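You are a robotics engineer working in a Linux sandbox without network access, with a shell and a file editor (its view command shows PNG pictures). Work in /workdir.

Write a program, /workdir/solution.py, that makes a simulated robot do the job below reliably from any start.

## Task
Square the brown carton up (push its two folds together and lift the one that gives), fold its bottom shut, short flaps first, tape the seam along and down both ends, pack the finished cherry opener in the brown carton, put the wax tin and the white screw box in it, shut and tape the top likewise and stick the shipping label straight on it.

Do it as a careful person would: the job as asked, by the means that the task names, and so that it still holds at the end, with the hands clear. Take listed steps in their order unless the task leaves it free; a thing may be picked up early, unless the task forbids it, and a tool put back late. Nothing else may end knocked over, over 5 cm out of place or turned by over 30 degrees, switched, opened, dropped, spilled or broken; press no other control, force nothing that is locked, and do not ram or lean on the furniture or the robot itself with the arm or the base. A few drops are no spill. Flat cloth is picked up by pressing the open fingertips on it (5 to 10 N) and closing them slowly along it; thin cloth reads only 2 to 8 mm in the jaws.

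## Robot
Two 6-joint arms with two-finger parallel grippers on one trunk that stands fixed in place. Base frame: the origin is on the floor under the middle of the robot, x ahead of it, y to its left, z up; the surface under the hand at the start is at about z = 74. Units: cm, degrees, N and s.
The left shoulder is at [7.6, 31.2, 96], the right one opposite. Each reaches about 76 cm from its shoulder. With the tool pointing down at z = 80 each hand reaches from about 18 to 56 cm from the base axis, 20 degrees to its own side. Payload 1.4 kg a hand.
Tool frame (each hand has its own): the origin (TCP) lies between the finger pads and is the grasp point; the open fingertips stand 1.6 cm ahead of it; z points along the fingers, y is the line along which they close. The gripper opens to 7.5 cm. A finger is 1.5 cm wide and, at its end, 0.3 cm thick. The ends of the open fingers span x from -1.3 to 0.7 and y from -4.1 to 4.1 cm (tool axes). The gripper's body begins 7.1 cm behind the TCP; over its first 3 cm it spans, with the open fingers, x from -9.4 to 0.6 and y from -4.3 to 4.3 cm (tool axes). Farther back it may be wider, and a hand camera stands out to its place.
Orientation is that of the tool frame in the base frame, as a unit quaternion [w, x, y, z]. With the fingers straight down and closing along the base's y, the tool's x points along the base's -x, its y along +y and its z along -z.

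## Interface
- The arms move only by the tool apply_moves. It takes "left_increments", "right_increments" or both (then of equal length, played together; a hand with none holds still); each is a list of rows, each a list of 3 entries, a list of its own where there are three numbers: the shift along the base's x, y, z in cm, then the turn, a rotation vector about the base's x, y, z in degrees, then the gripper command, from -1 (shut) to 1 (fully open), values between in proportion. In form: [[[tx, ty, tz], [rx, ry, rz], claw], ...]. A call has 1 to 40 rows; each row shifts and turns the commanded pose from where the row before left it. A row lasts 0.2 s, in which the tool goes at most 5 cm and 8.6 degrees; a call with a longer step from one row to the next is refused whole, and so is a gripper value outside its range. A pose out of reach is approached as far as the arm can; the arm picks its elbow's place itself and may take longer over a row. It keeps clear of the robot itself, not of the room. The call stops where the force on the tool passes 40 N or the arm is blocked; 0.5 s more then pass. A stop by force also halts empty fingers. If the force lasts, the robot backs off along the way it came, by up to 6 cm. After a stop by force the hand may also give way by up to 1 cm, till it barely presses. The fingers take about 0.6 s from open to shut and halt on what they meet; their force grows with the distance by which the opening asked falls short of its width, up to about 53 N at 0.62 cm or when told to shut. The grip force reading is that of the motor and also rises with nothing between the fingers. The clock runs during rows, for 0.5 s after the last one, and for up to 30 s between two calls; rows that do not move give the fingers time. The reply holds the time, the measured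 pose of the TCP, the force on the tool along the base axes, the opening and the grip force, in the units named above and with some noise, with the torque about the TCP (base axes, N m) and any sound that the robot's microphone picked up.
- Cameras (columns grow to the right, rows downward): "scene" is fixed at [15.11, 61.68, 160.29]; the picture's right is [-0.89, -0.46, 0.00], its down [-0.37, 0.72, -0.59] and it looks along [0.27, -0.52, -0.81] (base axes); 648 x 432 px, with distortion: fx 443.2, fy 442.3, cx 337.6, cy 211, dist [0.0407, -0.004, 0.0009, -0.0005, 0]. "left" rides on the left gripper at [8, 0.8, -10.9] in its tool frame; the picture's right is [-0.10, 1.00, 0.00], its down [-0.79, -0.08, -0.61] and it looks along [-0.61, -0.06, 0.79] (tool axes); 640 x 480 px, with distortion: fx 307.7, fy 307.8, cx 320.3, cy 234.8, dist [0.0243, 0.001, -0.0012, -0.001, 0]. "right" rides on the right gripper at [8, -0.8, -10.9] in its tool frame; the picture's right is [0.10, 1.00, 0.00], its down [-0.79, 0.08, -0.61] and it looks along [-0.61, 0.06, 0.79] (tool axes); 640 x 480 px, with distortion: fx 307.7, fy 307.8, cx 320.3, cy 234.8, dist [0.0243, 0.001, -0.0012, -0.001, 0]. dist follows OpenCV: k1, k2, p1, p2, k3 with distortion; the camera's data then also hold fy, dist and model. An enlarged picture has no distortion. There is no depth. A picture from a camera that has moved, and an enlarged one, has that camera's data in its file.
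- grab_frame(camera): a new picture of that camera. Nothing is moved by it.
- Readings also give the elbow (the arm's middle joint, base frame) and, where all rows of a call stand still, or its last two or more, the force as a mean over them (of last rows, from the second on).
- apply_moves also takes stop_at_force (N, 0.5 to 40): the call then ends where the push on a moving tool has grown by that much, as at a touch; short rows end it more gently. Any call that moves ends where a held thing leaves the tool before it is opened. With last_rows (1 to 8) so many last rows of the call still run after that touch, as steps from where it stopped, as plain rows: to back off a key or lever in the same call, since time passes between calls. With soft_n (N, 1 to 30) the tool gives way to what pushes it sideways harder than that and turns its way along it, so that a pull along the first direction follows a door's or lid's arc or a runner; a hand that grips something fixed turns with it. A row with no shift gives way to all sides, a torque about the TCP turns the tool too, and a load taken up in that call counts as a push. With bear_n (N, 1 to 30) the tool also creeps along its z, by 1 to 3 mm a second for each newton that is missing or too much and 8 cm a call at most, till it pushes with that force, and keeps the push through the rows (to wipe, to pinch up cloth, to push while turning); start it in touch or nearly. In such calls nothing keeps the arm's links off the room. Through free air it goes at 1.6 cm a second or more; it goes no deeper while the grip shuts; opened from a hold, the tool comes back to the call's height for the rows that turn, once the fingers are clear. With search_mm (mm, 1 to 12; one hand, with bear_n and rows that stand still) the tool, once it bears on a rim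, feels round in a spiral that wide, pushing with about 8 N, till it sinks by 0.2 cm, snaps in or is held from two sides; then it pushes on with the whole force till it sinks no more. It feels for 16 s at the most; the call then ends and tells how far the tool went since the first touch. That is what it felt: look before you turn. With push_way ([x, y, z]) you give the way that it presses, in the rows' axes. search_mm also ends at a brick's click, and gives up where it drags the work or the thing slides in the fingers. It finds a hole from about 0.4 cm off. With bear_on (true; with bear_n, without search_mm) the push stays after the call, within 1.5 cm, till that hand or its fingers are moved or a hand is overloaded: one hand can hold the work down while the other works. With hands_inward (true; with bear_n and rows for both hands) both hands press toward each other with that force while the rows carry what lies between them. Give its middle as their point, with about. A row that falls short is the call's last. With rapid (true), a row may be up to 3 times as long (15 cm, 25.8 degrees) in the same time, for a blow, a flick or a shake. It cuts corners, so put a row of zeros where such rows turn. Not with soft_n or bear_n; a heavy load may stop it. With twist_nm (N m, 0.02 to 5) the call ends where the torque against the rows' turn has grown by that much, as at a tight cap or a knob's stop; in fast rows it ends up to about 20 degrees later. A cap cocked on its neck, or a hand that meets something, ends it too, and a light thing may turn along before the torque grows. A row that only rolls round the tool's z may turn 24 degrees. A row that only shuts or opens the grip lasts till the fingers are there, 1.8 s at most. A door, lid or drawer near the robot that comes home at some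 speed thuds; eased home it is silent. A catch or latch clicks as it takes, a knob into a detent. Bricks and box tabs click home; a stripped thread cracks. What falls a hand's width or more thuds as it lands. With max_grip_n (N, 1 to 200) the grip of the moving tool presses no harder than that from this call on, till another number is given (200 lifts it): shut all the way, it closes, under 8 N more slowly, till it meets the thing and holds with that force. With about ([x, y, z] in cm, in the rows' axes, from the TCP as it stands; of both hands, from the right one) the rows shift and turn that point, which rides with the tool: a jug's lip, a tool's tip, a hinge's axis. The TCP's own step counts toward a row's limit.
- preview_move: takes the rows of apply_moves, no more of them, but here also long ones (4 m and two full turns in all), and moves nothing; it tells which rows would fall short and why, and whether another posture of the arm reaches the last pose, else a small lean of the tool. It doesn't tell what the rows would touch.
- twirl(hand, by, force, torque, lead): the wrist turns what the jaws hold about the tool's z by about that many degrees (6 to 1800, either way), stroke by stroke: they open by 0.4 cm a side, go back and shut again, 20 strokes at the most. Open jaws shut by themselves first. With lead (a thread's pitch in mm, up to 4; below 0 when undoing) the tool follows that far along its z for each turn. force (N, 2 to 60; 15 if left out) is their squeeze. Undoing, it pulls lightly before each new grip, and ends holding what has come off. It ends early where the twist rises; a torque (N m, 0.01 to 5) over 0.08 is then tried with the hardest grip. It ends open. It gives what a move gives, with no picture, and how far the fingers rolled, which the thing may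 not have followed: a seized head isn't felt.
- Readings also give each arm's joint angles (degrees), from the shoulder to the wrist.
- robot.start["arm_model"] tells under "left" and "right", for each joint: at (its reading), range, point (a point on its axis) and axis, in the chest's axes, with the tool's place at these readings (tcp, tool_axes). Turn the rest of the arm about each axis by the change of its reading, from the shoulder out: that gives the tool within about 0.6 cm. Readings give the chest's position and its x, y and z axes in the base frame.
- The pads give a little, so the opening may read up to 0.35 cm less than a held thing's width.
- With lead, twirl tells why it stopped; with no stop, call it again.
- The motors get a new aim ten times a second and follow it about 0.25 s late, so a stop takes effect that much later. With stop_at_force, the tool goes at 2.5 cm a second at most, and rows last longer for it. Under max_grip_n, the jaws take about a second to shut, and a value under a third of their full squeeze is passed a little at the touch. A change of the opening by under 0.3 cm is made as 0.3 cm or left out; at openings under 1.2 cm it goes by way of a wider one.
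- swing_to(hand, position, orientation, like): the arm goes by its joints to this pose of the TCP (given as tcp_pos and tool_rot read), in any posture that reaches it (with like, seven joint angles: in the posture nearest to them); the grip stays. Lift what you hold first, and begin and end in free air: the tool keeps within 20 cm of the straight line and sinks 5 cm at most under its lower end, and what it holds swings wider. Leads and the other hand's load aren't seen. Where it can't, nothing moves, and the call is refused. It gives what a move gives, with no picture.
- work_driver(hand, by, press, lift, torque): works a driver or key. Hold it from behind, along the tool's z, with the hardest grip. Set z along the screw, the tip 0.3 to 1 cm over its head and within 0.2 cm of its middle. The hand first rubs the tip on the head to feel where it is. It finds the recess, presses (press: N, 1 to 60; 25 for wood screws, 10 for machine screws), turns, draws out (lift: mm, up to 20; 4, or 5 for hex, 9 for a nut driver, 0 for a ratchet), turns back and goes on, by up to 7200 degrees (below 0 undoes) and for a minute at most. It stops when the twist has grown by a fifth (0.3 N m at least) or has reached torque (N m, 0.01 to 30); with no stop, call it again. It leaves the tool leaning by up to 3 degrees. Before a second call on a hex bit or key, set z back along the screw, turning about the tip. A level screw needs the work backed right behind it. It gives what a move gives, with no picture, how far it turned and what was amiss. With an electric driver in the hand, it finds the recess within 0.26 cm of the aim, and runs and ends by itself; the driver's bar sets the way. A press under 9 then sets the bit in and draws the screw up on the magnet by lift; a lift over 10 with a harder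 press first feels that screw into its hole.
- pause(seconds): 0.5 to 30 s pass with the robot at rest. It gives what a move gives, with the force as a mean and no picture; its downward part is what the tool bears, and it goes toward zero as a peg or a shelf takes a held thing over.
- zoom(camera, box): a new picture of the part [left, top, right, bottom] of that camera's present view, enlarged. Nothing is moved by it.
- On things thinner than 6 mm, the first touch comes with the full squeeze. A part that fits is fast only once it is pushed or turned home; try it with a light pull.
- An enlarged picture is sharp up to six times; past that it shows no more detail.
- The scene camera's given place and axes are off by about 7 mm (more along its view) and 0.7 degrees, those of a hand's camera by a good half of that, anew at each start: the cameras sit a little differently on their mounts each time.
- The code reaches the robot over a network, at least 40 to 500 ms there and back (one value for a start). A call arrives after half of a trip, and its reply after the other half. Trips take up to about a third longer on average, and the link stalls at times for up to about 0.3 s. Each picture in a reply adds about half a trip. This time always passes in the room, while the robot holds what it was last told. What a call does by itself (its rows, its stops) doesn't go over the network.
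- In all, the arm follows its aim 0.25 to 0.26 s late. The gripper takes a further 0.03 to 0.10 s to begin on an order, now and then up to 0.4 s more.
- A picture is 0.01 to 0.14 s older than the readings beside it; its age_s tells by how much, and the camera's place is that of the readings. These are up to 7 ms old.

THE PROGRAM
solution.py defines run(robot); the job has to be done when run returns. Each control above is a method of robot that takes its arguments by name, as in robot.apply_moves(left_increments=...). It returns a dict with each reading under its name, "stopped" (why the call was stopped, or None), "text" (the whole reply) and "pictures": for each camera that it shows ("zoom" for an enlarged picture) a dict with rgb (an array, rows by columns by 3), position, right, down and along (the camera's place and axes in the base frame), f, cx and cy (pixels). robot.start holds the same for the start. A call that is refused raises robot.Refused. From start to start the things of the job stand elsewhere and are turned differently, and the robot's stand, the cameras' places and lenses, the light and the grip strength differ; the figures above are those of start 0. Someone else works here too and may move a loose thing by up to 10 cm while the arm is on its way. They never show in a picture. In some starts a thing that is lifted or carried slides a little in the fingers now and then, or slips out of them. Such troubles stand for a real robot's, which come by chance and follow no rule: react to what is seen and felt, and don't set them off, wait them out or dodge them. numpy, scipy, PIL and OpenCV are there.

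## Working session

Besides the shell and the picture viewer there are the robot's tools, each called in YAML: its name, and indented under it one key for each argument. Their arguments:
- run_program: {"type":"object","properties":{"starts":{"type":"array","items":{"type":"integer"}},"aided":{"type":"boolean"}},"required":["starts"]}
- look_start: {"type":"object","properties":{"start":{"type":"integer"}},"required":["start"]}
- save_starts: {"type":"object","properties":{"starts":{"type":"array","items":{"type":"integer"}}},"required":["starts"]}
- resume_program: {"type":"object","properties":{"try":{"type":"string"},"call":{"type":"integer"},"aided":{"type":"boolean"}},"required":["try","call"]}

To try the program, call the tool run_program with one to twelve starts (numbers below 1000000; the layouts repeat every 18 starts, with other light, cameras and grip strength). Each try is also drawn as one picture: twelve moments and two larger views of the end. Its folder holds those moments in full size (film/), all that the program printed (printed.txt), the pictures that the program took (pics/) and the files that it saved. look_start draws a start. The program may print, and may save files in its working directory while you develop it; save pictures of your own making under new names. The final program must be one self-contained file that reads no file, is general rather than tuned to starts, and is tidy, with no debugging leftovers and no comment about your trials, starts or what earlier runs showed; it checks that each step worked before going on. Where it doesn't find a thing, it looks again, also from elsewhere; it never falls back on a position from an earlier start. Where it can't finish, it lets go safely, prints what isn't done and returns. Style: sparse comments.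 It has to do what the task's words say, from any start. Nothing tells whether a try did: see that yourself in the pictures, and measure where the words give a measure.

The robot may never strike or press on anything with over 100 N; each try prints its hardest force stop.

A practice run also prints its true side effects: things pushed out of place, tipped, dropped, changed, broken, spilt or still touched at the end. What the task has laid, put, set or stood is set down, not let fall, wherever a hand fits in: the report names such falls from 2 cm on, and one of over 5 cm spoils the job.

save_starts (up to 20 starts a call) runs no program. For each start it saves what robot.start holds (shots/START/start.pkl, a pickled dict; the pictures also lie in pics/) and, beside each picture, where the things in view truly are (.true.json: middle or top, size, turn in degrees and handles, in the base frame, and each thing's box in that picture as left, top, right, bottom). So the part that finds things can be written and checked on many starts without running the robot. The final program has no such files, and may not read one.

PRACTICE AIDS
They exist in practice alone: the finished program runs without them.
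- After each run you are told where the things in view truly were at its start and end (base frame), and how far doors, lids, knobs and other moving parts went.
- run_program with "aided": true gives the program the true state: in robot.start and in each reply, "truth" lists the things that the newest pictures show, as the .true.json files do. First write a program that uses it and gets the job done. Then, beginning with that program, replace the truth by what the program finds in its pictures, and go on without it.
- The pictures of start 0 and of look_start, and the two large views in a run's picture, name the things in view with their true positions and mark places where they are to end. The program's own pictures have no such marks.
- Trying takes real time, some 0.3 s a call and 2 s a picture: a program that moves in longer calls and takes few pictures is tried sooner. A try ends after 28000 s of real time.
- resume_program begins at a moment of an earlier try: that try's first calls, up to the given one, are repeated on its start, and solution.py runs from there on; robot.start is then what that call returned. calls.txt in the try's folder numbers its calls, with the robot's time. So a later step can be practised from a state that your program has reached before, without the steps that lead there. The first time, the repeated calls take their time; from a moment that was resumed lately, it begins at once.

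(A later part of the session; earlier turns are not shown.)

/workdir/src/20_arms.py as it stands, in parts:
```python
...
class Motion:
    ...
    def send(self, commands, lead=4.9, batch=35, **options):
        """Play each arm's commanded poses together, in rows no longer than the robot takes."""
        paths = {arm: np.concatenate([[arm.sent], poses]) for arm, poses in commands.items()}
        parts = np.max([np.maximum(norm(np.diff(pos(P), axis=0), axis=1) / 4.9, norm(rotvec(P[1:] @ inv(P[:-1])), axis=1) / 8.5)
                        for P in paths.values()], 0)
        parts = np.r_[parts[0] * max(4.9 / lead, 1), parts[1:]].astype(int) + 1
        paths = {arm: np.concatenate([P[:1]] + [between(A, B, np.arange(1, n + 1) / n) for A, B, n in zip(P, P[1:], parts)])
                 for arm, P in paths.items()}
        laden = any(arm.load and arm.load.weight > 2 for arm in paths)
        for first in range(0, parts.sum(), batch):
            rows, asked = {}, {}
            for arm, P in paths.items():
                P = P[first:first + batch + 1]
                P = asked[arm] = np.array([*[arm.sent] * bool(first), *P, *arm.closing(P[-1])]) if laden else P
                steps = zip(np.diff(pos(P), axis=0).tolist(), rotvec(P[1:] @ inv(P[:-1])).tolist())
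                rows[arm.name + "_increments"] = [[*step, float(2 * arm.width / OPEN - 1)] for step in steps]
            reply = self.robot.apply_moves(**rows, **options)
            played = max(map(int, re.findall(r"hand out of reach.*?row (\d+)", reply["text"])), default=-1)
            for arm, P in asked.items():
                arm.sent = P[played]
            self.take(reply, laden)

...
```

View /workdir/runs/115_start293/film.png

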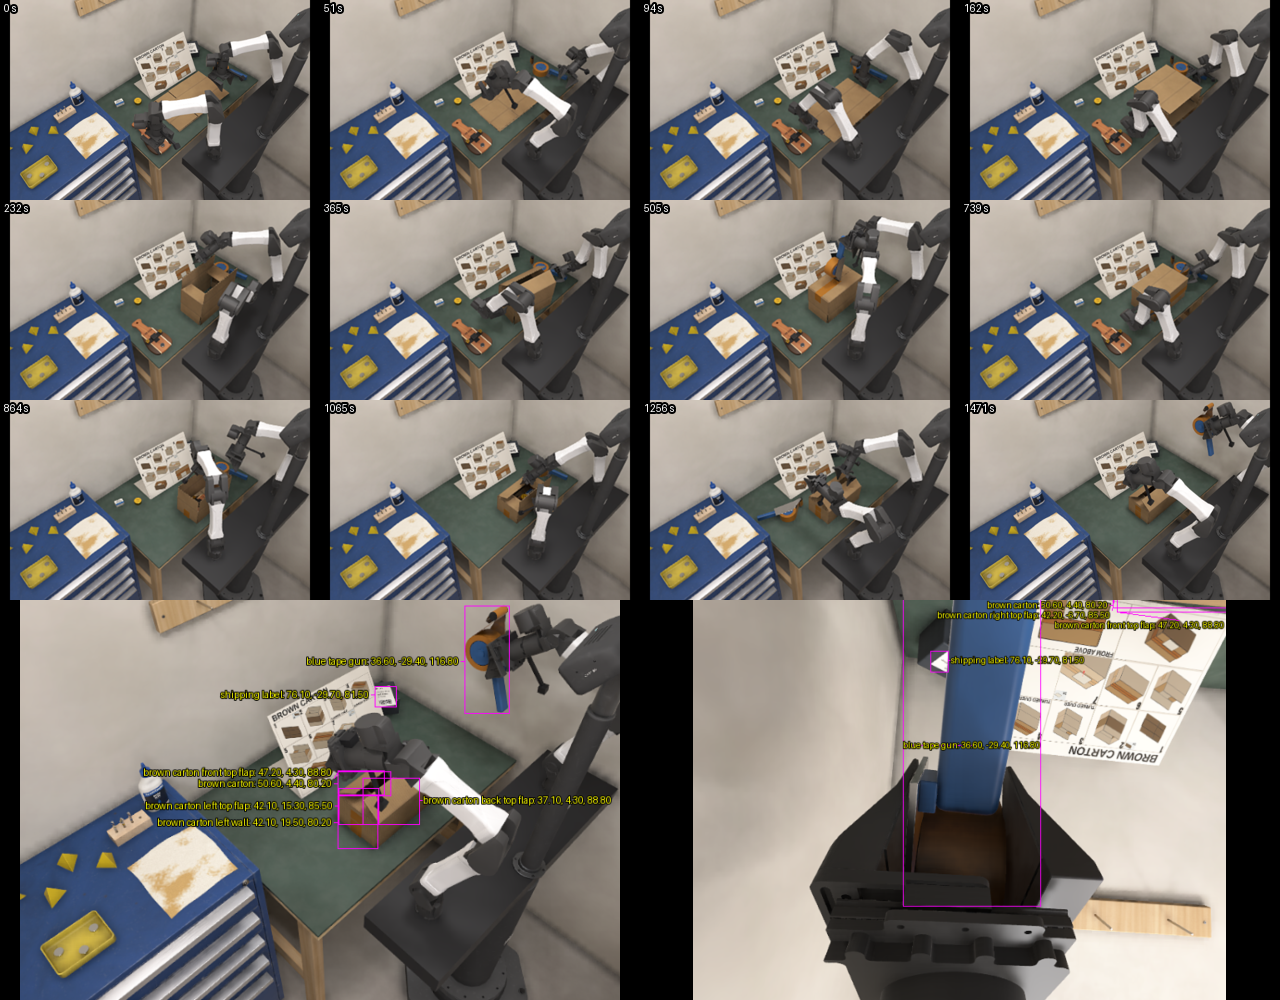

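View /workdir/runs/115_start295/film.png

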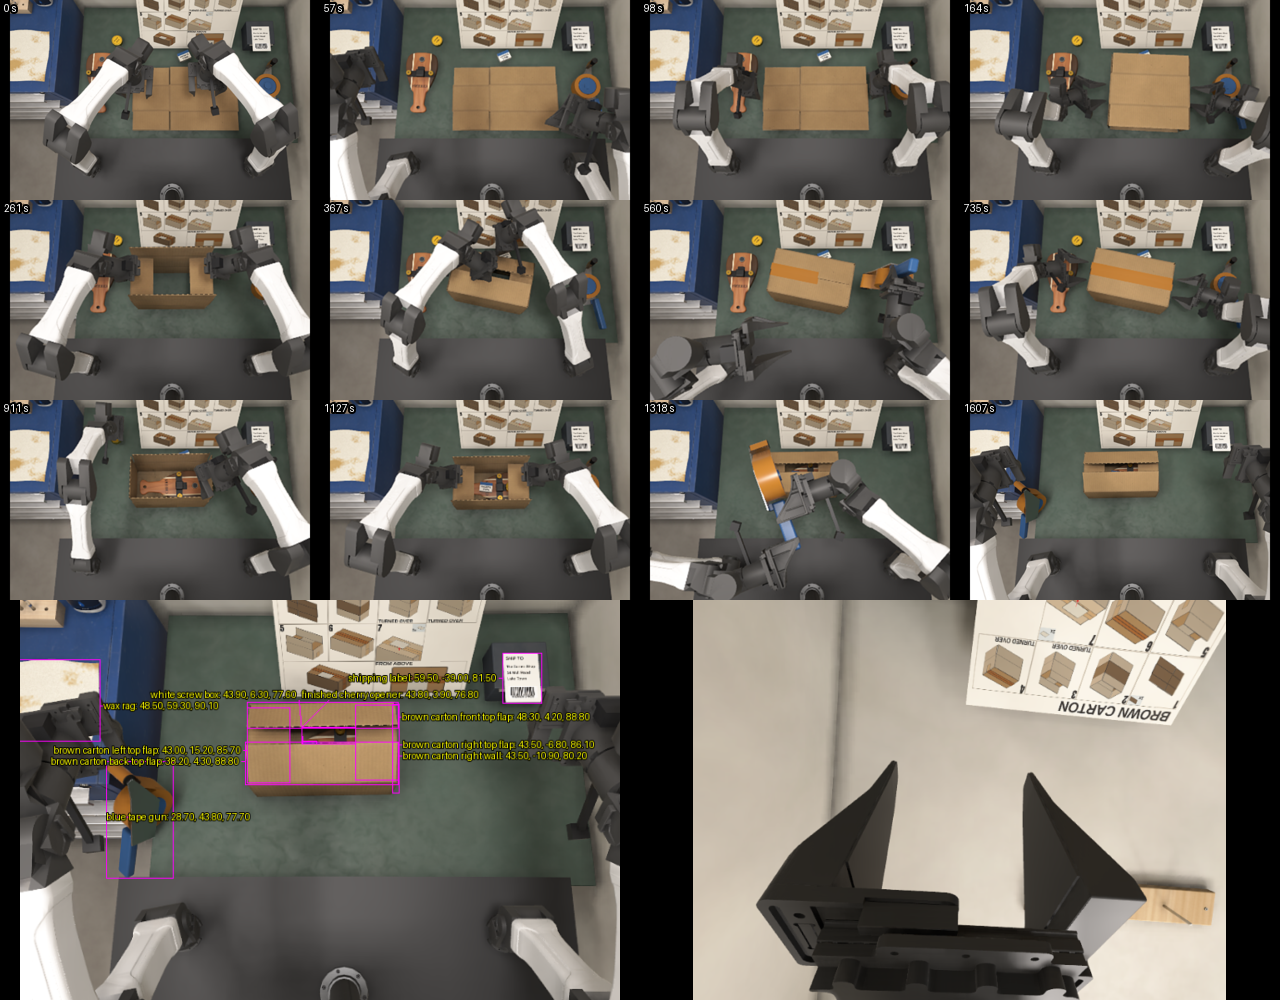

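```bash
cd /workdir; cat src/75_tape.py
```

```text
# ---------------------------------------------------------------- taping

def handle_grips(x, side, tilt=0, spin=0):
    return at(x, HANDLE_Y, GUN_RISE) @ rx(side) @ ry(tilt) @ rz(spin)


def within_reach(side, poses):
    q, spare = joints(side, poses)
    return (np.minimum(q - JOINT_LOW, JOINT_HIGH - q).min(-1) > 14) & (spare > 2)


def room_between(left, right):
    """The gap between the two hands as they hold the handle by these grips and open; none if their wrists cannot do it."""
    (left, right), wide, shut = np.broadcast_arrays(left, right), hand_balls(6), hand_balls(2.2)
    gap = np.min([ball_gap(apply(left, one[:, :3]), one[:, 3], apply(right, other[:, :3]), other[:, 3])
                  for one, other in ((wide, shut), (shut, wide), (shut, shut))], 0)
    heading, dip, roll = grid(np.arange(-120, 31, 25), np.arange(40, 166, 25), np.arange(0, 360, 30))
    hands = at(27, 0, 112) @ rz(heading) @ ry(dip) @ rz(roll)
    across = (inv(left) @ right)[gap > 0.5]
    gap[gap > 0.5] *= np.any([within_reach(-1, hand @ across) for hand in hands[within_reach(1, hands)]], 0)
    return gap


@cache
def passing_grips():
    """Grips for handing the gun over; and for each hand, how many passes lead from them to a usual one."""
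    grips, hand = handle_grips(*grid((-18.8, -22.5, -26.6), np.arange(0, 360, 90), (0, 40, 90), (0, 180))), hand_balls(6)
    grips = grips[ball_gap(apply(grips, hand[:, :3]), hand[:, 3], ROLL_BALLS[:, :3], ROLL_BALLS[:, 3]) > 1]
    grips = np.array([*GUN_GRIPS.values(), *grips[(grips[:, 0, 2] < 0.9) | (grips[:, 0, 3] < -26)]])
    fits, passes = room_between(grips[:, None], grips) > 1.1, np.full((2, len(grips)), 9)
    passes[[1, 0, 1], [0, 1, 2]] = 0
    for _ in range(3):
        passes = np.minimum(passes, np.where([fits, fits.T], passes[::-1, None] + 1, 9).min(2))
    return grips, passes


# The gun goes from the table to the right hand, to the left hand, and the other way round to the right hand again.
ON_TABLE, LIFTED, FOR_LEFT, FOR_RIGHT, AWRY = range(5)
GUN_GRIPS = {LIFTED: at(z=-0.6) @ handle_grips(-22, 180, 0, 180), FOR_LEFT: handle_grips(-26.6, 0), FOR_RIGHT: handle_grips(-18.8, 180)}

# Stations of one strip, up an end wall and along the seam: outward from the middle, and upward from the hinges.
STRIP = np.vstack([vec(LONG / 2 + BOARD, [-5.3, -3.1, -0.9]), vec([11.6, 8.9, 6.2, 3.5, 0.8, -2], BOARD / 2)])
ON_WALL, HELD_BY_TAPE = 3, 6
ROLLER_RADIUS, ROLLER_FORCE = 1.2, 5.5
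HANGING = ry(90) @ at(z=-GUN_RISE)


class Tape(Hands):
    """Tapes a seam in two overlapping strips: each hand does its own end, while the other holds the flaps down."""

    def __init__(self, robot):
        super().__init__(robot)
        self.gun_home, self.gun_in_use, self.bare = HERE, False, {}

    @property
    def gun_stage(self):
        for stage, arm in zip(GUN_GRIPS, (self.right, self.left, self.right)):
            if arm.load and norm(pos(arm.load.pose @ GUN_GRIPS[stage])) < 3 and norm(rotvec(arm.load.pose @ GUN_GRIPS[stage])) < 45:
                return stage
        return AWRY if self.left.load or self.right.load else ON_TABLE

    @staticmethod
    def lifting_grips():
        """Grips from above, leaning as far as the roll lets the fingers, and what each costs."""
        ahead, up, tilt = grid((0, 0.5, 1, 1.5, 2), (0, 0.5, 1, 1.4), np.arange(0, 25, 3))
        grips, hand = at(ahead, 0, up) @ GUN_GRIPS[LIFTED] @ ry(tilt), hand_balls(4.8)
        clear = (distance(apply(grips, hand[:, :3]), ROLL) - hand[:, 3]).min(1) > 0
        return grips[clear], (np.abs(ahead - 0.5) / 20 + up / 3 + tilt / 60)[clear]

    def next_grips(self, giver, grips):
        """The grips that the other hand may take the gun by, and what each costs after each of the giver's."""
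        others, passes = passing_grips()
        return others, passes[int(giver is self.left)] + 6 * np.maximum(1.1 - room_between(*(grips[..., None, :, :], others)[::giver.side]), 0)

    def lift_gun(self):
        """With the right hand in the usual way if that can be done, else with either hand in a way that lets it pass the gun on."""
        x, side, askew, tilt, spin = grid((-21, -22.5, -24), np.arange(0, 360, 90), (0, -12, 12), np.arange(-30, 41, 10), (0, 180))
        odd, cost = handle_grips(x, side + askew, tilt, spin) @ at(z=-0.3), 2.5 + np.abs(askew) / 30 + np.abs(tilt) / 80 - (x + 22.5) / 8

        def merit(option):
            arm, grips, cost, width = option
            return (self.rate_grips(arm, "gun", self.place["gun"] @ grips, width) - cost).max()

        options = [(self.right, *self.lifting_grips(), 4.8)]
        if merit(options[0]) < -2:
            options += [(arm, odd, cost + self.next_grips(arm, odd)[1].min(1) / 2, 5.8) for arm in self.arms]
        arm, *how = max(options, key=merit)
        try:
            self.pick(arm, "gun", *how)
        except NoRoom:
            self.drag_gun()

    def slides(self):
        """Free ways for the gun to slide over the table, and how well its handle can be reached after each."""
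        pose, nose, share = self.place["gun"], at(*pos(self.place["gun"])), np.linspace(0, 1, 7)
        x, y, spin = (np.outer(by, share) for by in grid(*[np.arange(-16, 17, 4)] * 2, np.arange(-60, 61, 15)))
        slides = at(x, y) @ nose @ rz(spin) @ inv(nose)
        gaps = np.array([self.gap(apply(slides, edge_points(self.room["gun"])), ("gun",)), self.footing(apply(slides @ pose, GUN_MIDDLE))])
        free = np.all(gaps > np.minimum(gaps[..., :1] + share - 0.3, 1.5), (0, 2))
        ends = slides[free, -1:] @ pose @ handle_grips(-22.5, *grid(np.arange(0, 360, 90), (-10, 10), (0, 180)))
        merits = np.max([self.rate_grips(arm, "gun", ends, 5.8) for arm in self.arms], (0, 2))
        return slides[free], merits - norm(vec(x, y, spin / 3)[free, -1], axis=1) / 60

    def drag_gun(self):
        """Draw the gun out by its nose when no hand can get at its handle."""
        side, askew, spin, tilt = grid(np.arange(0, 360, 90), (0, -25, 25), (0, 180), np.arange(-40, 41, 20))
        grips, cost = at(0, 1.2, GUN_RISE) @ rx(side) @ rz(spin + askew) @ ry(tilt) @ at(z=0.4), np.hypot(askew, tilt) / 100
        (slides, merits), poses, plans = self.slides(), self.place["gun"] @ grips[:, None], []
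        good = np.argsort(merits)[-60:]
        for arm in self.arms:
            onto = merit_of(self.rate(arm, poses @ APPROACH, 1.5, skip=("arms",), width=OPEN, touch=("top", "gun")).min(1))
            pulls = np.minimum(self.rate_grips(arm, "gun", slides[good, ::3] @ poses[:, None]).min(2), merits[good])
            total = np.minimum(onto, pulls.max(1)) + pulls.max(1) / 4 - cost
            k = total.argmax()
            plans.append((total[k], arm, grips[k], slides[good[pulls[k].argmax()]]))
        merit, arm, grip, slide = max(plans, key=lambda plan: plan[0])
        if merit < -2:
            raise NoRoom("the tape gun lies where no hand can get at it")
        self.reach(arm, "gun", grip[None], 0, OPEN)
        self.grip(arm, 0, 200)
        self.move(arm.way(slide @ arm.goal), step=1, spin=3)
        self.grip(arm, OPEN)
        self.note("gun", slide[-1] @ self.place["gun"])
        self.move(arm.way(arm.goal @ APPROACH[0]))
        self.find("gun", arm)

    def gun_places(self):
        """Where the gun may be put back, and what each place costs."""
        x, y, spin = grid((0, 1, 2), (-1, 0, 1, 3), (0, -12, 12))
        return at(x, y) @ self.gun_home @ at(*GUN_MIDDLE) @ rz(spin) @ at(*-GUN_MIDDLE), norm(vec(x, y, spin / 5), axis=1) / 5

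    def grip_for(self, stage):
        """The grip for a stage; the right hand's first one must let it lay the gun back."""
        if stage != LIFTED:
            return GUN_GRIPS[stage]
        (grips, cost), (places, far) = self.lifting_grips(), self.gun_places()
        return grips[np.argmax((self.rate_grips(self.right, "gun", places @ grips[:, None], 4.8) - far).max(1) - cost)]

    def bring_gun(self, stage):
        for _ in range(9):
            if self.gun_stage == stage:
                return
            giver, then = self.left if self.left.load else self.right, self.gun_stage + np.sign(stage - self.gun_stage)
            if self.gun_stage == ON_TABLE:
                self.lift_gun()
            elif self.gun_stage == AWRY:
                grips, cost = self.next_grips(giver, inv(giver.load.pose))
                dip = 55 if inv(giver.load.pose)[0, 3] < -28 else -15  # held by its very end, the gun must hang
                self.hand_over(giver, self.meeting_places((18, -10, 104, 0, dip, 0), (36, 10, 124, 360, 90, 360)), grips[cost < cost.min() + 0.5])
            elif then == ON_TABLE:
                self.put(giver, *self.gun_places())
            else:
                self.hand_over(giver, self.meeting_places((14, 0, 110, -8, -15, 90), (30, 6, 124, 24, 95, 90)), [self.grip_for(then)])
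        raise Trouble("the tape gun could not be brought into the right grip")

    def meeting_places(self, low, high):
        x, y, z, swing, pitch, roll = self.random.uniform(low, high, (4000, 6)).T
        return at(x, y, z) @ rz(swing) @ ry(pitch) @ rx(roll) @ inv(handle_grips(-23, 0))

    def hold(self, arm, name, grip):
        if name == "gun" and not self.gun_in_use:
            self.gun_home, self.gun_in_use = self.place[name] if self.gun_astray() else self.gun_home, True
        super().hold(arm, name, grip)

    def gun_astray(self):
        moved = inv(self.gun_home) @ self.place["gun"]
        return norm(apply(moved, GUN_MIDDLE) - GUN_MIDDLE) > 4.3 or norm(rotvec(moved)) > 24

    def see_tape(self):
        """Note which stations of the two strips are no more orange than the card beside them."""
        ends = [self.look(arm, apply(self.mouth, vec([-7, 7, 0, 0], arm.side * vec(15, 15, 15, -3), [0, 0, -7, 0])), (24, 36),
                          vec(-0.1, arm.side, 0.9), 25, ("carton",)) for arm in self.arms]
        views = self.see_carton(LONG_FLAPS, glances=ends)
        for arm, end in zip(self.arms, ends):
            points = apply(self.mouth, vec(np.c_[[-1, 1, -5, 5]], arm.side * STRIP[:, 0], np.maximum(STRIP[:, 1], -4.8)))
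            votes = 0
            for view in views:
                tone, seen = shown([view], lambda red, yellow, bright: red + yellow, points)
                seen[:, :ON_WALL] *= view is end
                votes += (seen[:2] * seen[2:] * np.clip(tone[:2] - tone[2:] - 0.12, -0.12, 0.3)).sum(0)
            self.bare[arm.name] = (votes < 0) | (self.state[LONG_FLAPS].min() < 75)

    def make_room_to_tape(self):
        spots = np.c_[self.state[:3], grid(np.arange(31, 43), np.arange(-4, 7, 2), (0, 5))]
        moved = on_table(spots) @ inv(on_table(self.state))
        merit = np.minimum(self.gap(apply(moved, edge_points(self.room["carton"]))) / 2, self.footing(spots.T) / 1.5).clip(max=1)
        for arm, stage in zip(self.arms, (FOR_LEFT, FOR_RIGHT)):
            way = self.gun_poses(arm, 0, *STRIP.T, np.arange(len(STRIP)) < ON_WALL, 1) @ GUN_GRIPS[stage]
            way = np.concatenate([way, at(z=11) @ way[-1:], at(z=-3) @ way[::3]])
            merit = np.minimum(merit, self.rate(arm, moved[:, None] @ way, skip=("arms", "carton")).min(1))
        for k in np.argsort(norm(spots.T - (*WORK_SPOT, 0), axis=1) / 50 - merit):
            if merit[0] > min(merit[k] - 0.2, 0.6):
                return
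            if self.plan_carry(self.state[:3], spots[:, k], self.turns)[0] > 0.2:
                return self.carry(spots[:, k], self.turns)

    def tape_seam(self):
        if self.gun_stage == ON_TABLE:
            if "gun" not in self.room:
                self.find("gun", self.right)
            self.see_tape()
            self.make_room_to_tape()
        for arm, stage in zip(self.arms, (FOR_LEFT, FOR_RIGHT)):
            if self.bare[arm.name][:-1].any():
                self.bring_gun(stage)
                self.lay_strip(arm)
        self.lay_gun_back()
        self.see_tape()
        if any(bare[:-1].any() for bare in self.bare.values()):
            raise Trouble("the seam is not taped all along")

    def lay_gun_back(self):
        if self.gun_in_use and self.gun_astray():
            self.bring_gun(FOR_LEFT)
        self.bring_gun(ON_TABLE)
        self.find("gun", self.right)
        self.gun_in_use = self.gun_in_use and self.gun_astray()

    def tidy_gun(self):
        if self.gun_in_use and self.gun_stage == ON_TABLE:
            self.find("gun", self.right)
        if self.gun_in_use:
            self.lay_gun_back()
        if self.gun_in_use:
            raise Trouble("the tape gun is not back in its place")

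    def gun_poses(self, arm, aside, out, up, on_wall, gap):
        """The gun with its roller over points of the carton; on_wall is 1 on the end wall and 0 on top."""
        spots = vec(aside, out, up) + vec(0, on_wall, np.logical_not(on_wall)) * (vec(gap) + ROLLER_RADIUS)
        tilt = np.where(on_wall, -4, 10 - 3 * np.asarray(gap))
        return self.mouth @ at(spots[..., 0]) @ rz(90 - 90 * arm.side) @ at(0, *spots.T[1:]) @ rx(tilt) @ HANGING

    def roller_way(self, arm, aside, out, up, on_wall, gap=0, force=0, drag=0):
        push = along(self.mouth, -vec(0, arm.side * np.maximum(on_wall, drag), np.logical_not(on_wall)) * vec(force))
        return arm.way(self.gun_poses(arm, aside, out, up, on_wall, gap) @ inv(arm.load.pose), push, apply(arm.load.pose, GUN_RISE * EZ))

    def holder_poses(self, arm, out, up):
        return self.mouth @ at(0, arm.side * np.asarray(out), up) @ lean(arm, 90, 38)

    def rips(self, *ways):
        """Follow ways with the roller; whether tape was heard to come off the roll."""
        self.heard = ""
        for way in ways:
            self.move(way, step=0.7)
        return "rip" in self.heard

    def lay_strip(self, arm):
        holder, bare = self.other(arm), self.bare[arm.name]
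        self.travel(arm, self.gun_poses(arm, 0, 18, 4, 1, 0) @ inv(arm.load.pose))
        self.see_carton(LONG_FLAPS)
        roll = corners(placed(arm.pose @ arm.load.pose, [ROLL]))
        self.see_load(arm, [self.look(holder, roll, (22, 36), vec(x * arm.side, holder.side, 0.3), 20, ("carton",)) for x in (0.15, 0.7)])
        if self.gun_stage == AWRY:
            raise Slipped("the tape gun has slid in the hand")
        self.travel(holder, self.holder_poses(holder, 4, 8), 6.2)
        self.settle(holder)
        self.move(holder.way(self.holder_poses(holder, 4, [4, 2, 0.3]), np.outer([1, 8, 16], -EZ)), step=0.8)

        aside, count = 0, len(STRIP) if bare[HELD_BY_TAPE:-1].any() else HELD_BY_TAPE  # a gap near the end is mended with the carton held
        leave = holder.way(self.holder_poses(holder, [4, 19], [4, 5]))
        self.move(self.roller_way(arm, aside, STRIP[0, 0], [3, STRIP[0, 1]], 1, 1.5))
        self.settle(arm)
        for k, station in enumerate(STRIP[:count]):
            on_wall = int(k < ON_WALL)
            first = station if k == 0 else vec(14, station[1]) if k == ON_WALL else STRIP[k - 1]
            if k == ON_WALL:
                self.move(self.roller_way(arm, aside, [STRIP[0, 0]] * 2 + [14], [-0.5, 2.4, 0], [1, 1, 0], [0, 0.2, 1.2]), step=0.7)
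                self.settle(arm)
            if k == HELD_BY_TAPE:
                self.move(leave)
                self.note_carton(FLAPS, 90)
            land = [self.roller_way(arm, aside, *first, on_wall, 0, [0, ROLLER_FORCE])] * (k in (0, ON_WALL))
            if not self.rips(*land, self.roller_way(arm, aside, *station, on_wall, 0, ROLLER_FORCE, 0.1)) and bare[k]:
                aside = self.seek_seam(arm, aside, first, station, on_wall)
            bare[k] = False
        self.bare[holder.name][-2:] = False
        self.move(self.roller_way(arm, aside, *STRIP[count - 1], 0, [0, 11]), step=1.2)
        if count == HELD_BY_TAPE:
            self.move(leave)
        holder.idle = True

    def seek_seam(self, arm, aside, first, last, on_wall):
        """Roll a stretch again, farther and farther to each side, till the tape takes."""
        stretch = np.array([last, last, first, first, first, last]).T
        for offset in aside + vec(1, -1, 2, -2) * (-1 if aside > 0 else 1):
            if self.rips(self.roller_way(arm, offset, *stretch, on_wall, vec(0, 1, 1, 0, 0, 0), vec(0, 0, 0, 0, 1, 1) * (ROLLER_FORCE + 1))):
                return offset
        return aside
```

```bash
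cd /workdir; cat src/90_job.py; cat dev/fends.py | head -50; ls runs/115_start293/pics | tail -30 | tr '\n' ' '; ls runs/115_start293
```

```text
# ---------------------------------------------------------------- the job

ATTEMPTS = 8


class Job(Labelling):
    @property
    def troubles(self):
        return Trouble, self.robot.Refused, ValueError, IndexError, cv2.error  # the last three: a picture showed nothing to fit

    def steps(self):
        return [("look round", self.look_round), ("square the carton up", self.square_up),
                ("turn its bottom up", lambda: self.turn_carton(1)),
                ("fold the bottom's short flaps", self.fold_short_flaps),
                ("fold the bottom's long flaps", self.fold_long_flaps),
                ("tape the bottom", self.tape_seam), ("turn the carton upright", self.turn_upright),
                ("pack the opener", lambda: self.pack("opener")), ("put the tin in", lambda: self.pack("tin")),
                ("put the screw box in", lambda: self.pack("box")),
                ("fold the top's short flaps", self.fold_short_flaps),
                ("fold the top's long flaps", self.fold_long_flaps),
                ("tape the top", self.tape_seam), ("stick the label on", self.stick_label),
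                ("put the tape gun back", self.tidy_gun)]

    def work(self):
        steps = self.steps()
        for k, (_, step) in enumerate(steps):
            try:
                self.attempt(step)
            except self.troubles as trouble:
                print(f"Stopped: {trouble}. Not done: " + "; ".join(name for name, _ in steps[k:]) + ".")
                break
        self.clear_hands()

    def clear_hands(self):
        """Set down whatever is still held and draw both arms away."""
        if any(arm.load and arm.load.name == "gun" for arm in self.arms):
            with suppress(*self.troubles):
                self.bring_gun(ON_TABLE)
        for arm in self.arms:
            if arm.load:
                name, (x, y, spin) = arm.load.name, grid(*[np.arange(-18, 19, 3)] * 2, np.arange(-180, 180, 30))
                middle, lays = at(*self.middle(name)), np.array(GUN_LAYS[::2] if name == "gun" else [HERE])
                places = at(x, y) @ middle @ rz(spin) @ inv(middle) @ self.place[name] @ lays[:, None]
                with suppress(*self.troubles):
                    self.put(arm, places.reshape(-1, 4, 4), np.tile(norm(vec(x, y, spin / 6), axis=1) / 30, len(lays)))
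        for arm in self.arms * 2:
            with suppress(*self.troubles):
                self.rest(arm)

    def attempt(self, step):
        for failures in range(ATTEMPTS):
            self.failures = failures
            try:
                return step()
            except self.troubles as trouble:
                self.back_off(trouble)
                if failures == ATTEMPTS - 1:
                    raise

    def back_off(self, trouble):
        """Stop pushing, free the empty hands, and draw each back where it is most in the clear."""
        for arm in self.arms:
            arm.relax()
            if self.has_lost(arm) or arm.load and isinstance(trouble, Slipped) and arm.opening < 0.5:
                self.lose(arm)
            if not arm.load:
                arm.width = min(arm.opening + 2, OPEN)
        with suppress(*self.troubles):
            self.move(*[arm.way(arm.goal) for arm in self.arms], step=0.5)
        for arm in self.arms:
            ways = at(*(unit(self.random.randn(200, 1, 3) + EZ) * np.c_[[1, 2.5, 4]]).transpose(2, 0, 1)) @ arm.pose
            with suppress(*self.troubles):
                if self.rate(arm, arm.pose[None])[0] < 0.5:
                    self.move(arm.way(ways[self.rate(arm, ways, 4).sum(1).argmax()]), step=1)
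                self.anchor(arm, arm.command(arm.q, 0 * EZ))


def run(robot):
    Job(robot).work()
"""fends.py RUN a b: result montage for final-build runs (tape ends, contents, label)"""
import sys,glob,json,cv2,numpy as np,re,os
rows=[]
for d in sorted(glob.glob(f'/workdir/runs/{int(sys.argv[1]):03d}_start*'))[int(sys.argv[2]):int(sys.argv[3])]:
    P=sorted(glob.glob(d+'/pics/*.png'),key=lambda p:int(os.path.basename(p).split('_')[0]))[3:]
    n=[int(os.path.basename(p).split('_')[0]) for p in P]; s=''.join(os.path.basename(p).split('_')[1][0] for p in P)
    J=[json.load(open(p[:-4]+'.json')) for p in P]
    checks=[i for i in range(1,len(P)) if s[i:i+7]=='rlrlrlr' and n[i]-n[i-1]>=12]
    last=checks[-1]; pick=[]
    def yellow(i):
        im=cv2.imread(P[i]).astype(float)+6; b,g,r=np.log(im).transpose(2,0,1); return ((g-b>.45)&(abs(r-g)<.15)).sum()
    over=[i for i in range(checks[0]+7,last) if abs(J[i]['position'][1])<13 and 27<J[i]['position'][0]<49 and J[i]['along'][2]<-.88 and n[i]-n[i-1]>8 and s[i+1:i+3] in('lr','rl')]
    first=max(c for c in checks if not over or c<over[-1]) if over else checks[0]
    pick=[first+1,first+2,over[-1] if over else 0,last+1,last+2,len(P)-1]
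    print(d[-8:],[n[c] for c in checks],[n[i] for i in over],[n[i] for i in pick])
    ims=[]
    for i,t in zip(pick,('bottom L','bottom R','inside','top L','top R','label')):
        im=cv2.resize(cv2.imread(P[i])[:390,90:550],(276,234),interpolation=cv2.INTER_AREA); cv2.putText(im,f'{d.split("start")[1]} {t}',(4,16),0,.55,(0,0,255),2); ims.append(im)
    rows.append(np.hstack(ims))
cv2.imwrite('/workdir/dev/m.png',np.vstack(rows))
682_left.json 682_left.png 684_right.json 684_right.png 686_left.json 686_left.png 688_left.json 688_left.png 690_left.json 690_left.png 692_left.json 692_left.png 703_right.json 703_right.png 713_left.json 713_left.png 725_right.json 725_right.png 741_right.json 741_right.png 752_right.json 752_right.png 761_right.json 761_right.png 769_right.json 769_right.png 779_right.json 779_right.png 787_right.json 787_right.png calls.txt
film
film.png
pics
printed.txt
solution.py
```

```bash
cd /workdir; cat src/70_hands.py; cat dev/pm.py
```

```text
# ---------------------------------------------------------------- carrying

ROLL_BALLS = vec(*sincos(np.arange(0, 360, 60)), 0, 0) * 3.2 + (-10.6, 5.95, GUN_RISE, 2.9)
GUN_BALLS = np.vstack([(0, 0, 1.4, 1.4), (0, 0, 4.4, 1.4), (-3, 2.5, GUN_RISE, 2.9), vec([-18, -21, -24, -28], HANDLE_Y, GUN_RISE, 1.7), ROLL_BALLS])
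OPENER_BALLS = np.vstack([vec(*(OPENER_SIDE * (1, s) - 0.95 * unit(OPENER_SIDE ** 3 * (1, 8 * s))).T, 0.95, 0.95) for s in (1, 0, -1)])

# For each thing: the widths where it is held, the grip, its weight, the centre of that, and balls that cover it.
Heft = namedtuple("Heft", "widths grip weight centre balls")
HEFTS = {
    "gun": Heft([2.2, 3.7], 200, 4.0, vec(-12, 4.5, 2.6), GUN_BALLS),
    "opener": Heft([3.7], 200, 3.5, vec(-3, 0, 1.2), OPENER_BALLS),
    "tin": Heft([5.0], 20, 0.4, EZ, vec(*sincos(np.arange(0, 360, 60)), 0, 0) * 1.5 + (0, 0, 1.1, 1.1)),
    "label": Heft([0, 0.8], 200, 0, LABEL_RISE * EZ, vec(*grid((-2, 1.5, 4.7), (-2.8, 2.8)), LABEL_RISE, 1)),
    "box": Heft([4.0, 6.4], 15, 0.3, EZ, vec(*grid((-1.8, 0, 1.8), (-1, 1)), 1, 1)),
}
APPROACH, REACH_IN = at(z=[-6, 0]), at(z=[-7, 0])


class Hands(Carton):
    """Picks things up, hands them over and sets them down."""

    def grasp(self, arm, name):
        heft = HEFTS[name]
        self.settle(arm)
        self.grip(arm, 0, heft.grip)
        if not heft.widths[0] - 0.6 < arm.opening < heft.widths[-1] + 0.6:
            raise Trouble(f"the {name} is not between the fingers")

    def hold(self, arm, name, grip):
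        arm.load = Load(name, inv(grip), *HEFTS[name][2:])
        self.room.pop(name, None)

    def lose(self, arm):
        """Note the spot under the hand as the first to search."""
        name, arm.load = arm.load.name, None
        if name != "label":
            self.place[name] = at(*(pos(arm.pose) - self.middle(name))[:2]) @ self.place[name]

    def take(self, reply, may_droop=False):
        super().take(reply, may_droop)
        for arm in self.arms:
            if self.has_lost(arm):
                raise Slipped(f"the {arm.load.name} slipped")

    @staticmethod
    def has_lost(arm):
        return arm.load and arm.opening < HEFTS[arm.load.name].widths[0] - 0.8

    def rate_grips(self, arm, name, poses, width=OPEN):
        ways = poses[..., None, :, :] @ APPROACH
        return merit_of(self.rate(arm, ways, 1.5, skip=("arms", name), width=width, touch=("top",)).min(-1))

    def reach(self, arm, name, grips, cost, width):
        """Bring the open hand to the best of some grips, which are poses in a thing's frame, and return that grip."""
        steady = False
        for tries in range(5):
            ways = (self.place[name] @ grips)[:, None] @ APPROACH
            near = (norm(pos(ways[:, 0] - arm.goal), axis=1) < 2) & (norm(rotvec(ways[:, 0] @ inv(arm.goal)), axis=1) < 12)
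            k = self.choose(arm, ways, cost - 0.3 * near, width=width, skip=("arms",), touch=("top", name), room=1.5)
            if tries and near[k]:
                break
            self.travel(arm, ways[k], width)
            last = self.middle(name)
            if not self.locate(name, [self.snap(arm)], last, 18) and not steady:
                self.find(name, arm)
                steady = norm(self.middle(name) - last) < 1.5
        else:
            raise Trouble(f"the {name} does not keep its place")
        self.move(arm.way(ways[k, 1] @ at(z=[-6, -3.5])))
        self.settle(arm)
        self.move(arm.way(ways[k, 1]), step=1)
        return grips[k]

    def pick(self, arm, name, *how):
        grip = self.reach(arm, name, *how)
        self.grasp(arm, name)
        self.hold(arm, name, grip)
        x, y = grid((0, -2.5, 2.5), (0, -2.5, 2.5))
        lifts = at(x[:, None], y[:, None], [1.2, 4]) @ arm.goal
        self.move(arm.way(lifts[self.best(arm, lifts, np.hypot(x, y) / 3, skip=("arms",), touch=("top",), room=1.5)[1]]), step=0.7)

    def let_go(self, arm, width):
        name, pose = arm.load.name, arm.pose @ arm.load.pose
        arm.load = None
        self.move(arm.way(arm.goal), step=0.5)
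        arm.relax()
        self.grip(arm, width)
        self.note(name, on_table((*pos(pose)[:2], yaw(pose))))

    def put(self, arm, places, cost=0):
        """Set the load down on the table, at the best of some places."""
        ways = at(z=[4, 1, -0.2]) @ places[:, None] @ inv(arm.load.pose)
        way = ways[self.choose(arm, ways, cost, skip=("arms",), touch=("top",), room=1.5)]
        self.travel(arm, way)
        self.settle(arm)
        self.move(arm.way(way), step=0.7)
        self.let_go(arm, min(arm.opening + 2.5, OPEN))
        self.move(arm.way(arm.goal @ APPROACH[0]))
        arm.idle = True

    def see_load(self, arm, views):
        """Measure how the load lies in the hand; it may have slid and swung in the fingers."""
        load, hand = arm.load, arm.pose
        for view in views:
            self.orient(view, show_load=True)
        parts = KINDS[load.name].looks
        if load.name == "gun":
            from_above = all((inv(hand @ load.pose) @ view.pose)[2, 3] > 12 for view in views)
            parts = {blue: [HANDLE] + [HUB] * from_above, orange: [ROLL, LEADER, ROLLER]}

        def pose(x):
            return at(*x[:3]) @ turn(x[3:]) @ guess

        def model(x):
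            return {colour: placed(hand @ pose(x), solids) for colour, solids in parts.items()}

        best = 0.33
        for slide, swing in sorted(vec(*grid(np.arange(-9, 10, 3), (0, -15, 15, -35, 35))), key=lambda by: norm(by / (1, 6))):
            guess = ry(swing) @ load.pose @ at(slide)
            if best < 0.45 and (not slide or distance(pos(inv(guess)), KINDS[load.name].bulk[0]) < 2):
                x, match = fit(views, model, np.zeros(6), (1, 0.5, 0.7, 1.5, 6, 2), (40, 24, 14, 8, 5, 4))
                match -= 0.1 * bool(slide or swing)
                if match > best:
                    best, arm.load = match, load._replace(pose=pose(x))
        if arm.load is load:
            raise Slipped(f"the {load.name} was not seen in the hand")

    def meeting(self, giver, grip, places):
        """The best of some places for the other hand to take the load by a grip: its merit, the grip and the place."""
        taker = self.other(giver)
        self.hold(taker, giver.load.name, grip)
        ways = [(arm, places[:, None] @ inv(arm.load.pose) @ REACH_IN) for arm in self.arms]
        rating = np.min([self.rate(arm, way, 4, skip=("arms",)) for arm, way in ways], (0, 2))
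        good = np.argsort(rating)[-200:]
        postures = [(arm, arm.solve(way[good, 1])[0]) for arm, way in ways]
        (left, radii), (right, _) = (arm.balls(q, 6) for arm, q in postures)
        apart = [ball_gap(a[:, :FOREARM_END], radii[:FOREARM_END], b, radii) / 3 for a, b in ((left, right), (right, left))]
        merit = np.min([rating[good], *apart], 0) - sum(norm(q - arm.q, axis=1) for arm, q in postures) / 2000
        taker.load = None
        return merit.max(), grip, places[good[merit.argmax()]]

    def hand_over(self, giver, places, grips):
        taker, name = self.other(giver), giver.load.name
        _, grip, place = max((self.meeting(giver, grip, places) for grip in grips), key=lambda option: option[0])
        self.travel(giver, place @ inv(giver.load.pose))
        self.travel(taker, place @ grip @ REACH_IN[0], 6)
        self.see_load(giver, [self.snap(taker)])
        self.move(taker.way(giver.pose @ giver.load.pose @ grip @ REACH_IN), step=1.5)
        self.grasp(taker, name)
        if min(abs(taker.opening - width) for width in HEFTS[name].widths) > 0.45:
            raise Trouble("the fingers shut on those of the other hand")
        self.hold(taker, name, grip)
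        giver.load = None
        self.move(giver.way(giver.goal), taker.way(taker.goal), step=0.7, batch=3)
        self.grip(giver, 6)
        self.move(giver.way(giver.goal @ REACH_IN[0]), step=1.5)
        giver.idle = True
"""pm.py RUN START:N,N,... : montage of program pictures"""
import sys,glob,cv2,numpy as np
ims=[]
for a in sys.argv[2:]:
    s,ns=a.split(':')
    for n in ns.split(','):
        im=cv2.resize(cv2.imread(glob.glob(f'/workdir/runs/{int(sys.argv[1]):03d}_start{s}/pics/{int(n):03d}_*.png')[0]),(400,300),interpolation=cv2.INTER_AREA); cv2.putText(im,f'{s} {n}',(4,18),0,.6,(0,0,255),2); ims.append(im)
while len(ims)%4: ims.append(ims[0]*0)
cv2.imwrite('/workdir/dev/m.png',np.vstack([np.hstack(ims[i:i+4]) for i in range(0,len(ims),4)]))
```

```bash
cd /workdir; (dev/py dev/fends.py 115 0 3 && cp dev/m.png dev/v1.png; dev/py dev/fends.py 115 4 5 && cp dev/m.png dev/v2.png; dev/py dev/fends.py 115 6 12 && cp dev/m.png dev/v3.png) 2>&1 | cut -c1-200
python3 -c "
import cv2,numpy as np
a=np.vstack([cv2.imread(f'dev/v{k}.png') for k in (1,2,3)]);h=len(a)//2
cv2.imwrite('dev/va.png',a[:h]);cv2.imwrite('dev/vb.png',a[h:])"
dev/py dev/pm.py 115 293:703,713,725,741,752,761,769,779,787; ls runs/115_start293/pics | grep png | sort -n | tail -45 | tr '\n' ' '; sed -n 660,735p runs/115_start293/calls.txt | tr '\n' ';' | sed 's/apply_moves/am/g'
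```

```text
start288 [341, 773] [536] [343, 345, 536, 775, 777, 829]
start290 [353, 729] [524] [355, 357, 524, 732, 734, 786]
start291 [333, 690] [484] [335, 337, 484, 692, 694, 741]
start294 [346, 720] [503] [348, 350, 503, 722, 724, 774]
start296 [350, 742] [531] [352, 354, 531, 745, 747, 799]
start298 [338, 741] [515, 570] [340, 342, 570, 743, 745, 794]
start301 [342, 729] [508] [344, 346, 508, 731, 733, 782]
start302 [337, 702] [489] [339, 341, 489, 704, 706, 757]
start303 [333, 736, 819] [507] [335, 337, 507, 821, 823, 874]
start304 [325, 712] [503] [328, 330, 503, 714, 716, 767]
551_left.png 553_right.png 555_left.png 557_right.png 560_left.png 561_right.png 581_left.png 583_right.png 586_left.png 587_right.png 607_left.png 609_right.png 611_left.png 613_right.png 615_left.png 617_right.png 620_left.png 621_right.png 625_left.png 627_right.png 629_right.png 639_left.png 651_right.png 653_right.png 655_right.png 657_right.png 674_left.png 676_left.png 678_left.png 680_right.png 682_left.png 684_right.png 686_left.png 688_left.png 690_left.png 692_left.png 703_right.png 713_left.png 725_right.png 741_right.png 752_right.png 761_right.png 769_right.png 779_right.png 787_right.png 660 1340.1 s am;661 1342.0 s am;662 1346.1 s am;663 1349.5 s am;664 1353.4 s am;665 1353.7 s grab_frame;666 1355.6 s am;667 1356.3 s am;668 1357.8 s am;669 1359.7 s am;670 1362.3 s am;671 1363.1 s swing_to;672 1363.9 s swing_to;673 1366.4 s am;674 1367.6 s am;675 1369.2 s am;676 1372.1 s am;677 1373.1 s swing_to;678 1373.9 s swing_to;679 1376.2 s am;680 1379.5 s am;681 1379.8 s grab_frame;682 1381.7 s am;683 1382.5 s am;684 1384.0 s am;685 1385.6 s am;686 1388.0 s am;687 1388.8 s swing_to;688 1389.6 s swing_to;689 1394.3 s am;690 1396.4 s am;691 1396.8 s grab_frame;692 1398.6 s am;693 1399.4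 s am;694 1401.1 s am;695 1402.7 s am;696 1403.5 s swing_to;697 1404.3 s swing_to;698 1407.5 s am;699 1409.6 s am;700 1409.9 s grab_frame;701 1412.0 s am;702 1413.5 s am;703 1415.6 s am;704 1416.4 s swing_to;705 1417.2 s swing_to;706 1419.4 s am;707 1420.6 s am;708 1420.9 s grab_frame;709 1422.8 s am;710 1423.6 s am;711 1425.1 s am;712 1426.7 s am;713 1429.4 s am;714 1430.2 s swing_to;715 1431.0 s swing_to;716 1433.9 s am;717 1435.8 s am;718 1436.1 s grab_frame;719 1438.0 s am;720 1438.8 s am;721 1441.8 s am;722 1445.7 s am;723 1448.4 s am;724 1448.7 s grab_frame;725 1450.6 s am;726 1451.3 s am;727 1452.2 s am;728 1453.7 s am;729 1461.5 s am;730 1463.4 s am;731 1465.2 s am;732 1469.0 s am;733 1471.4 s am;
```

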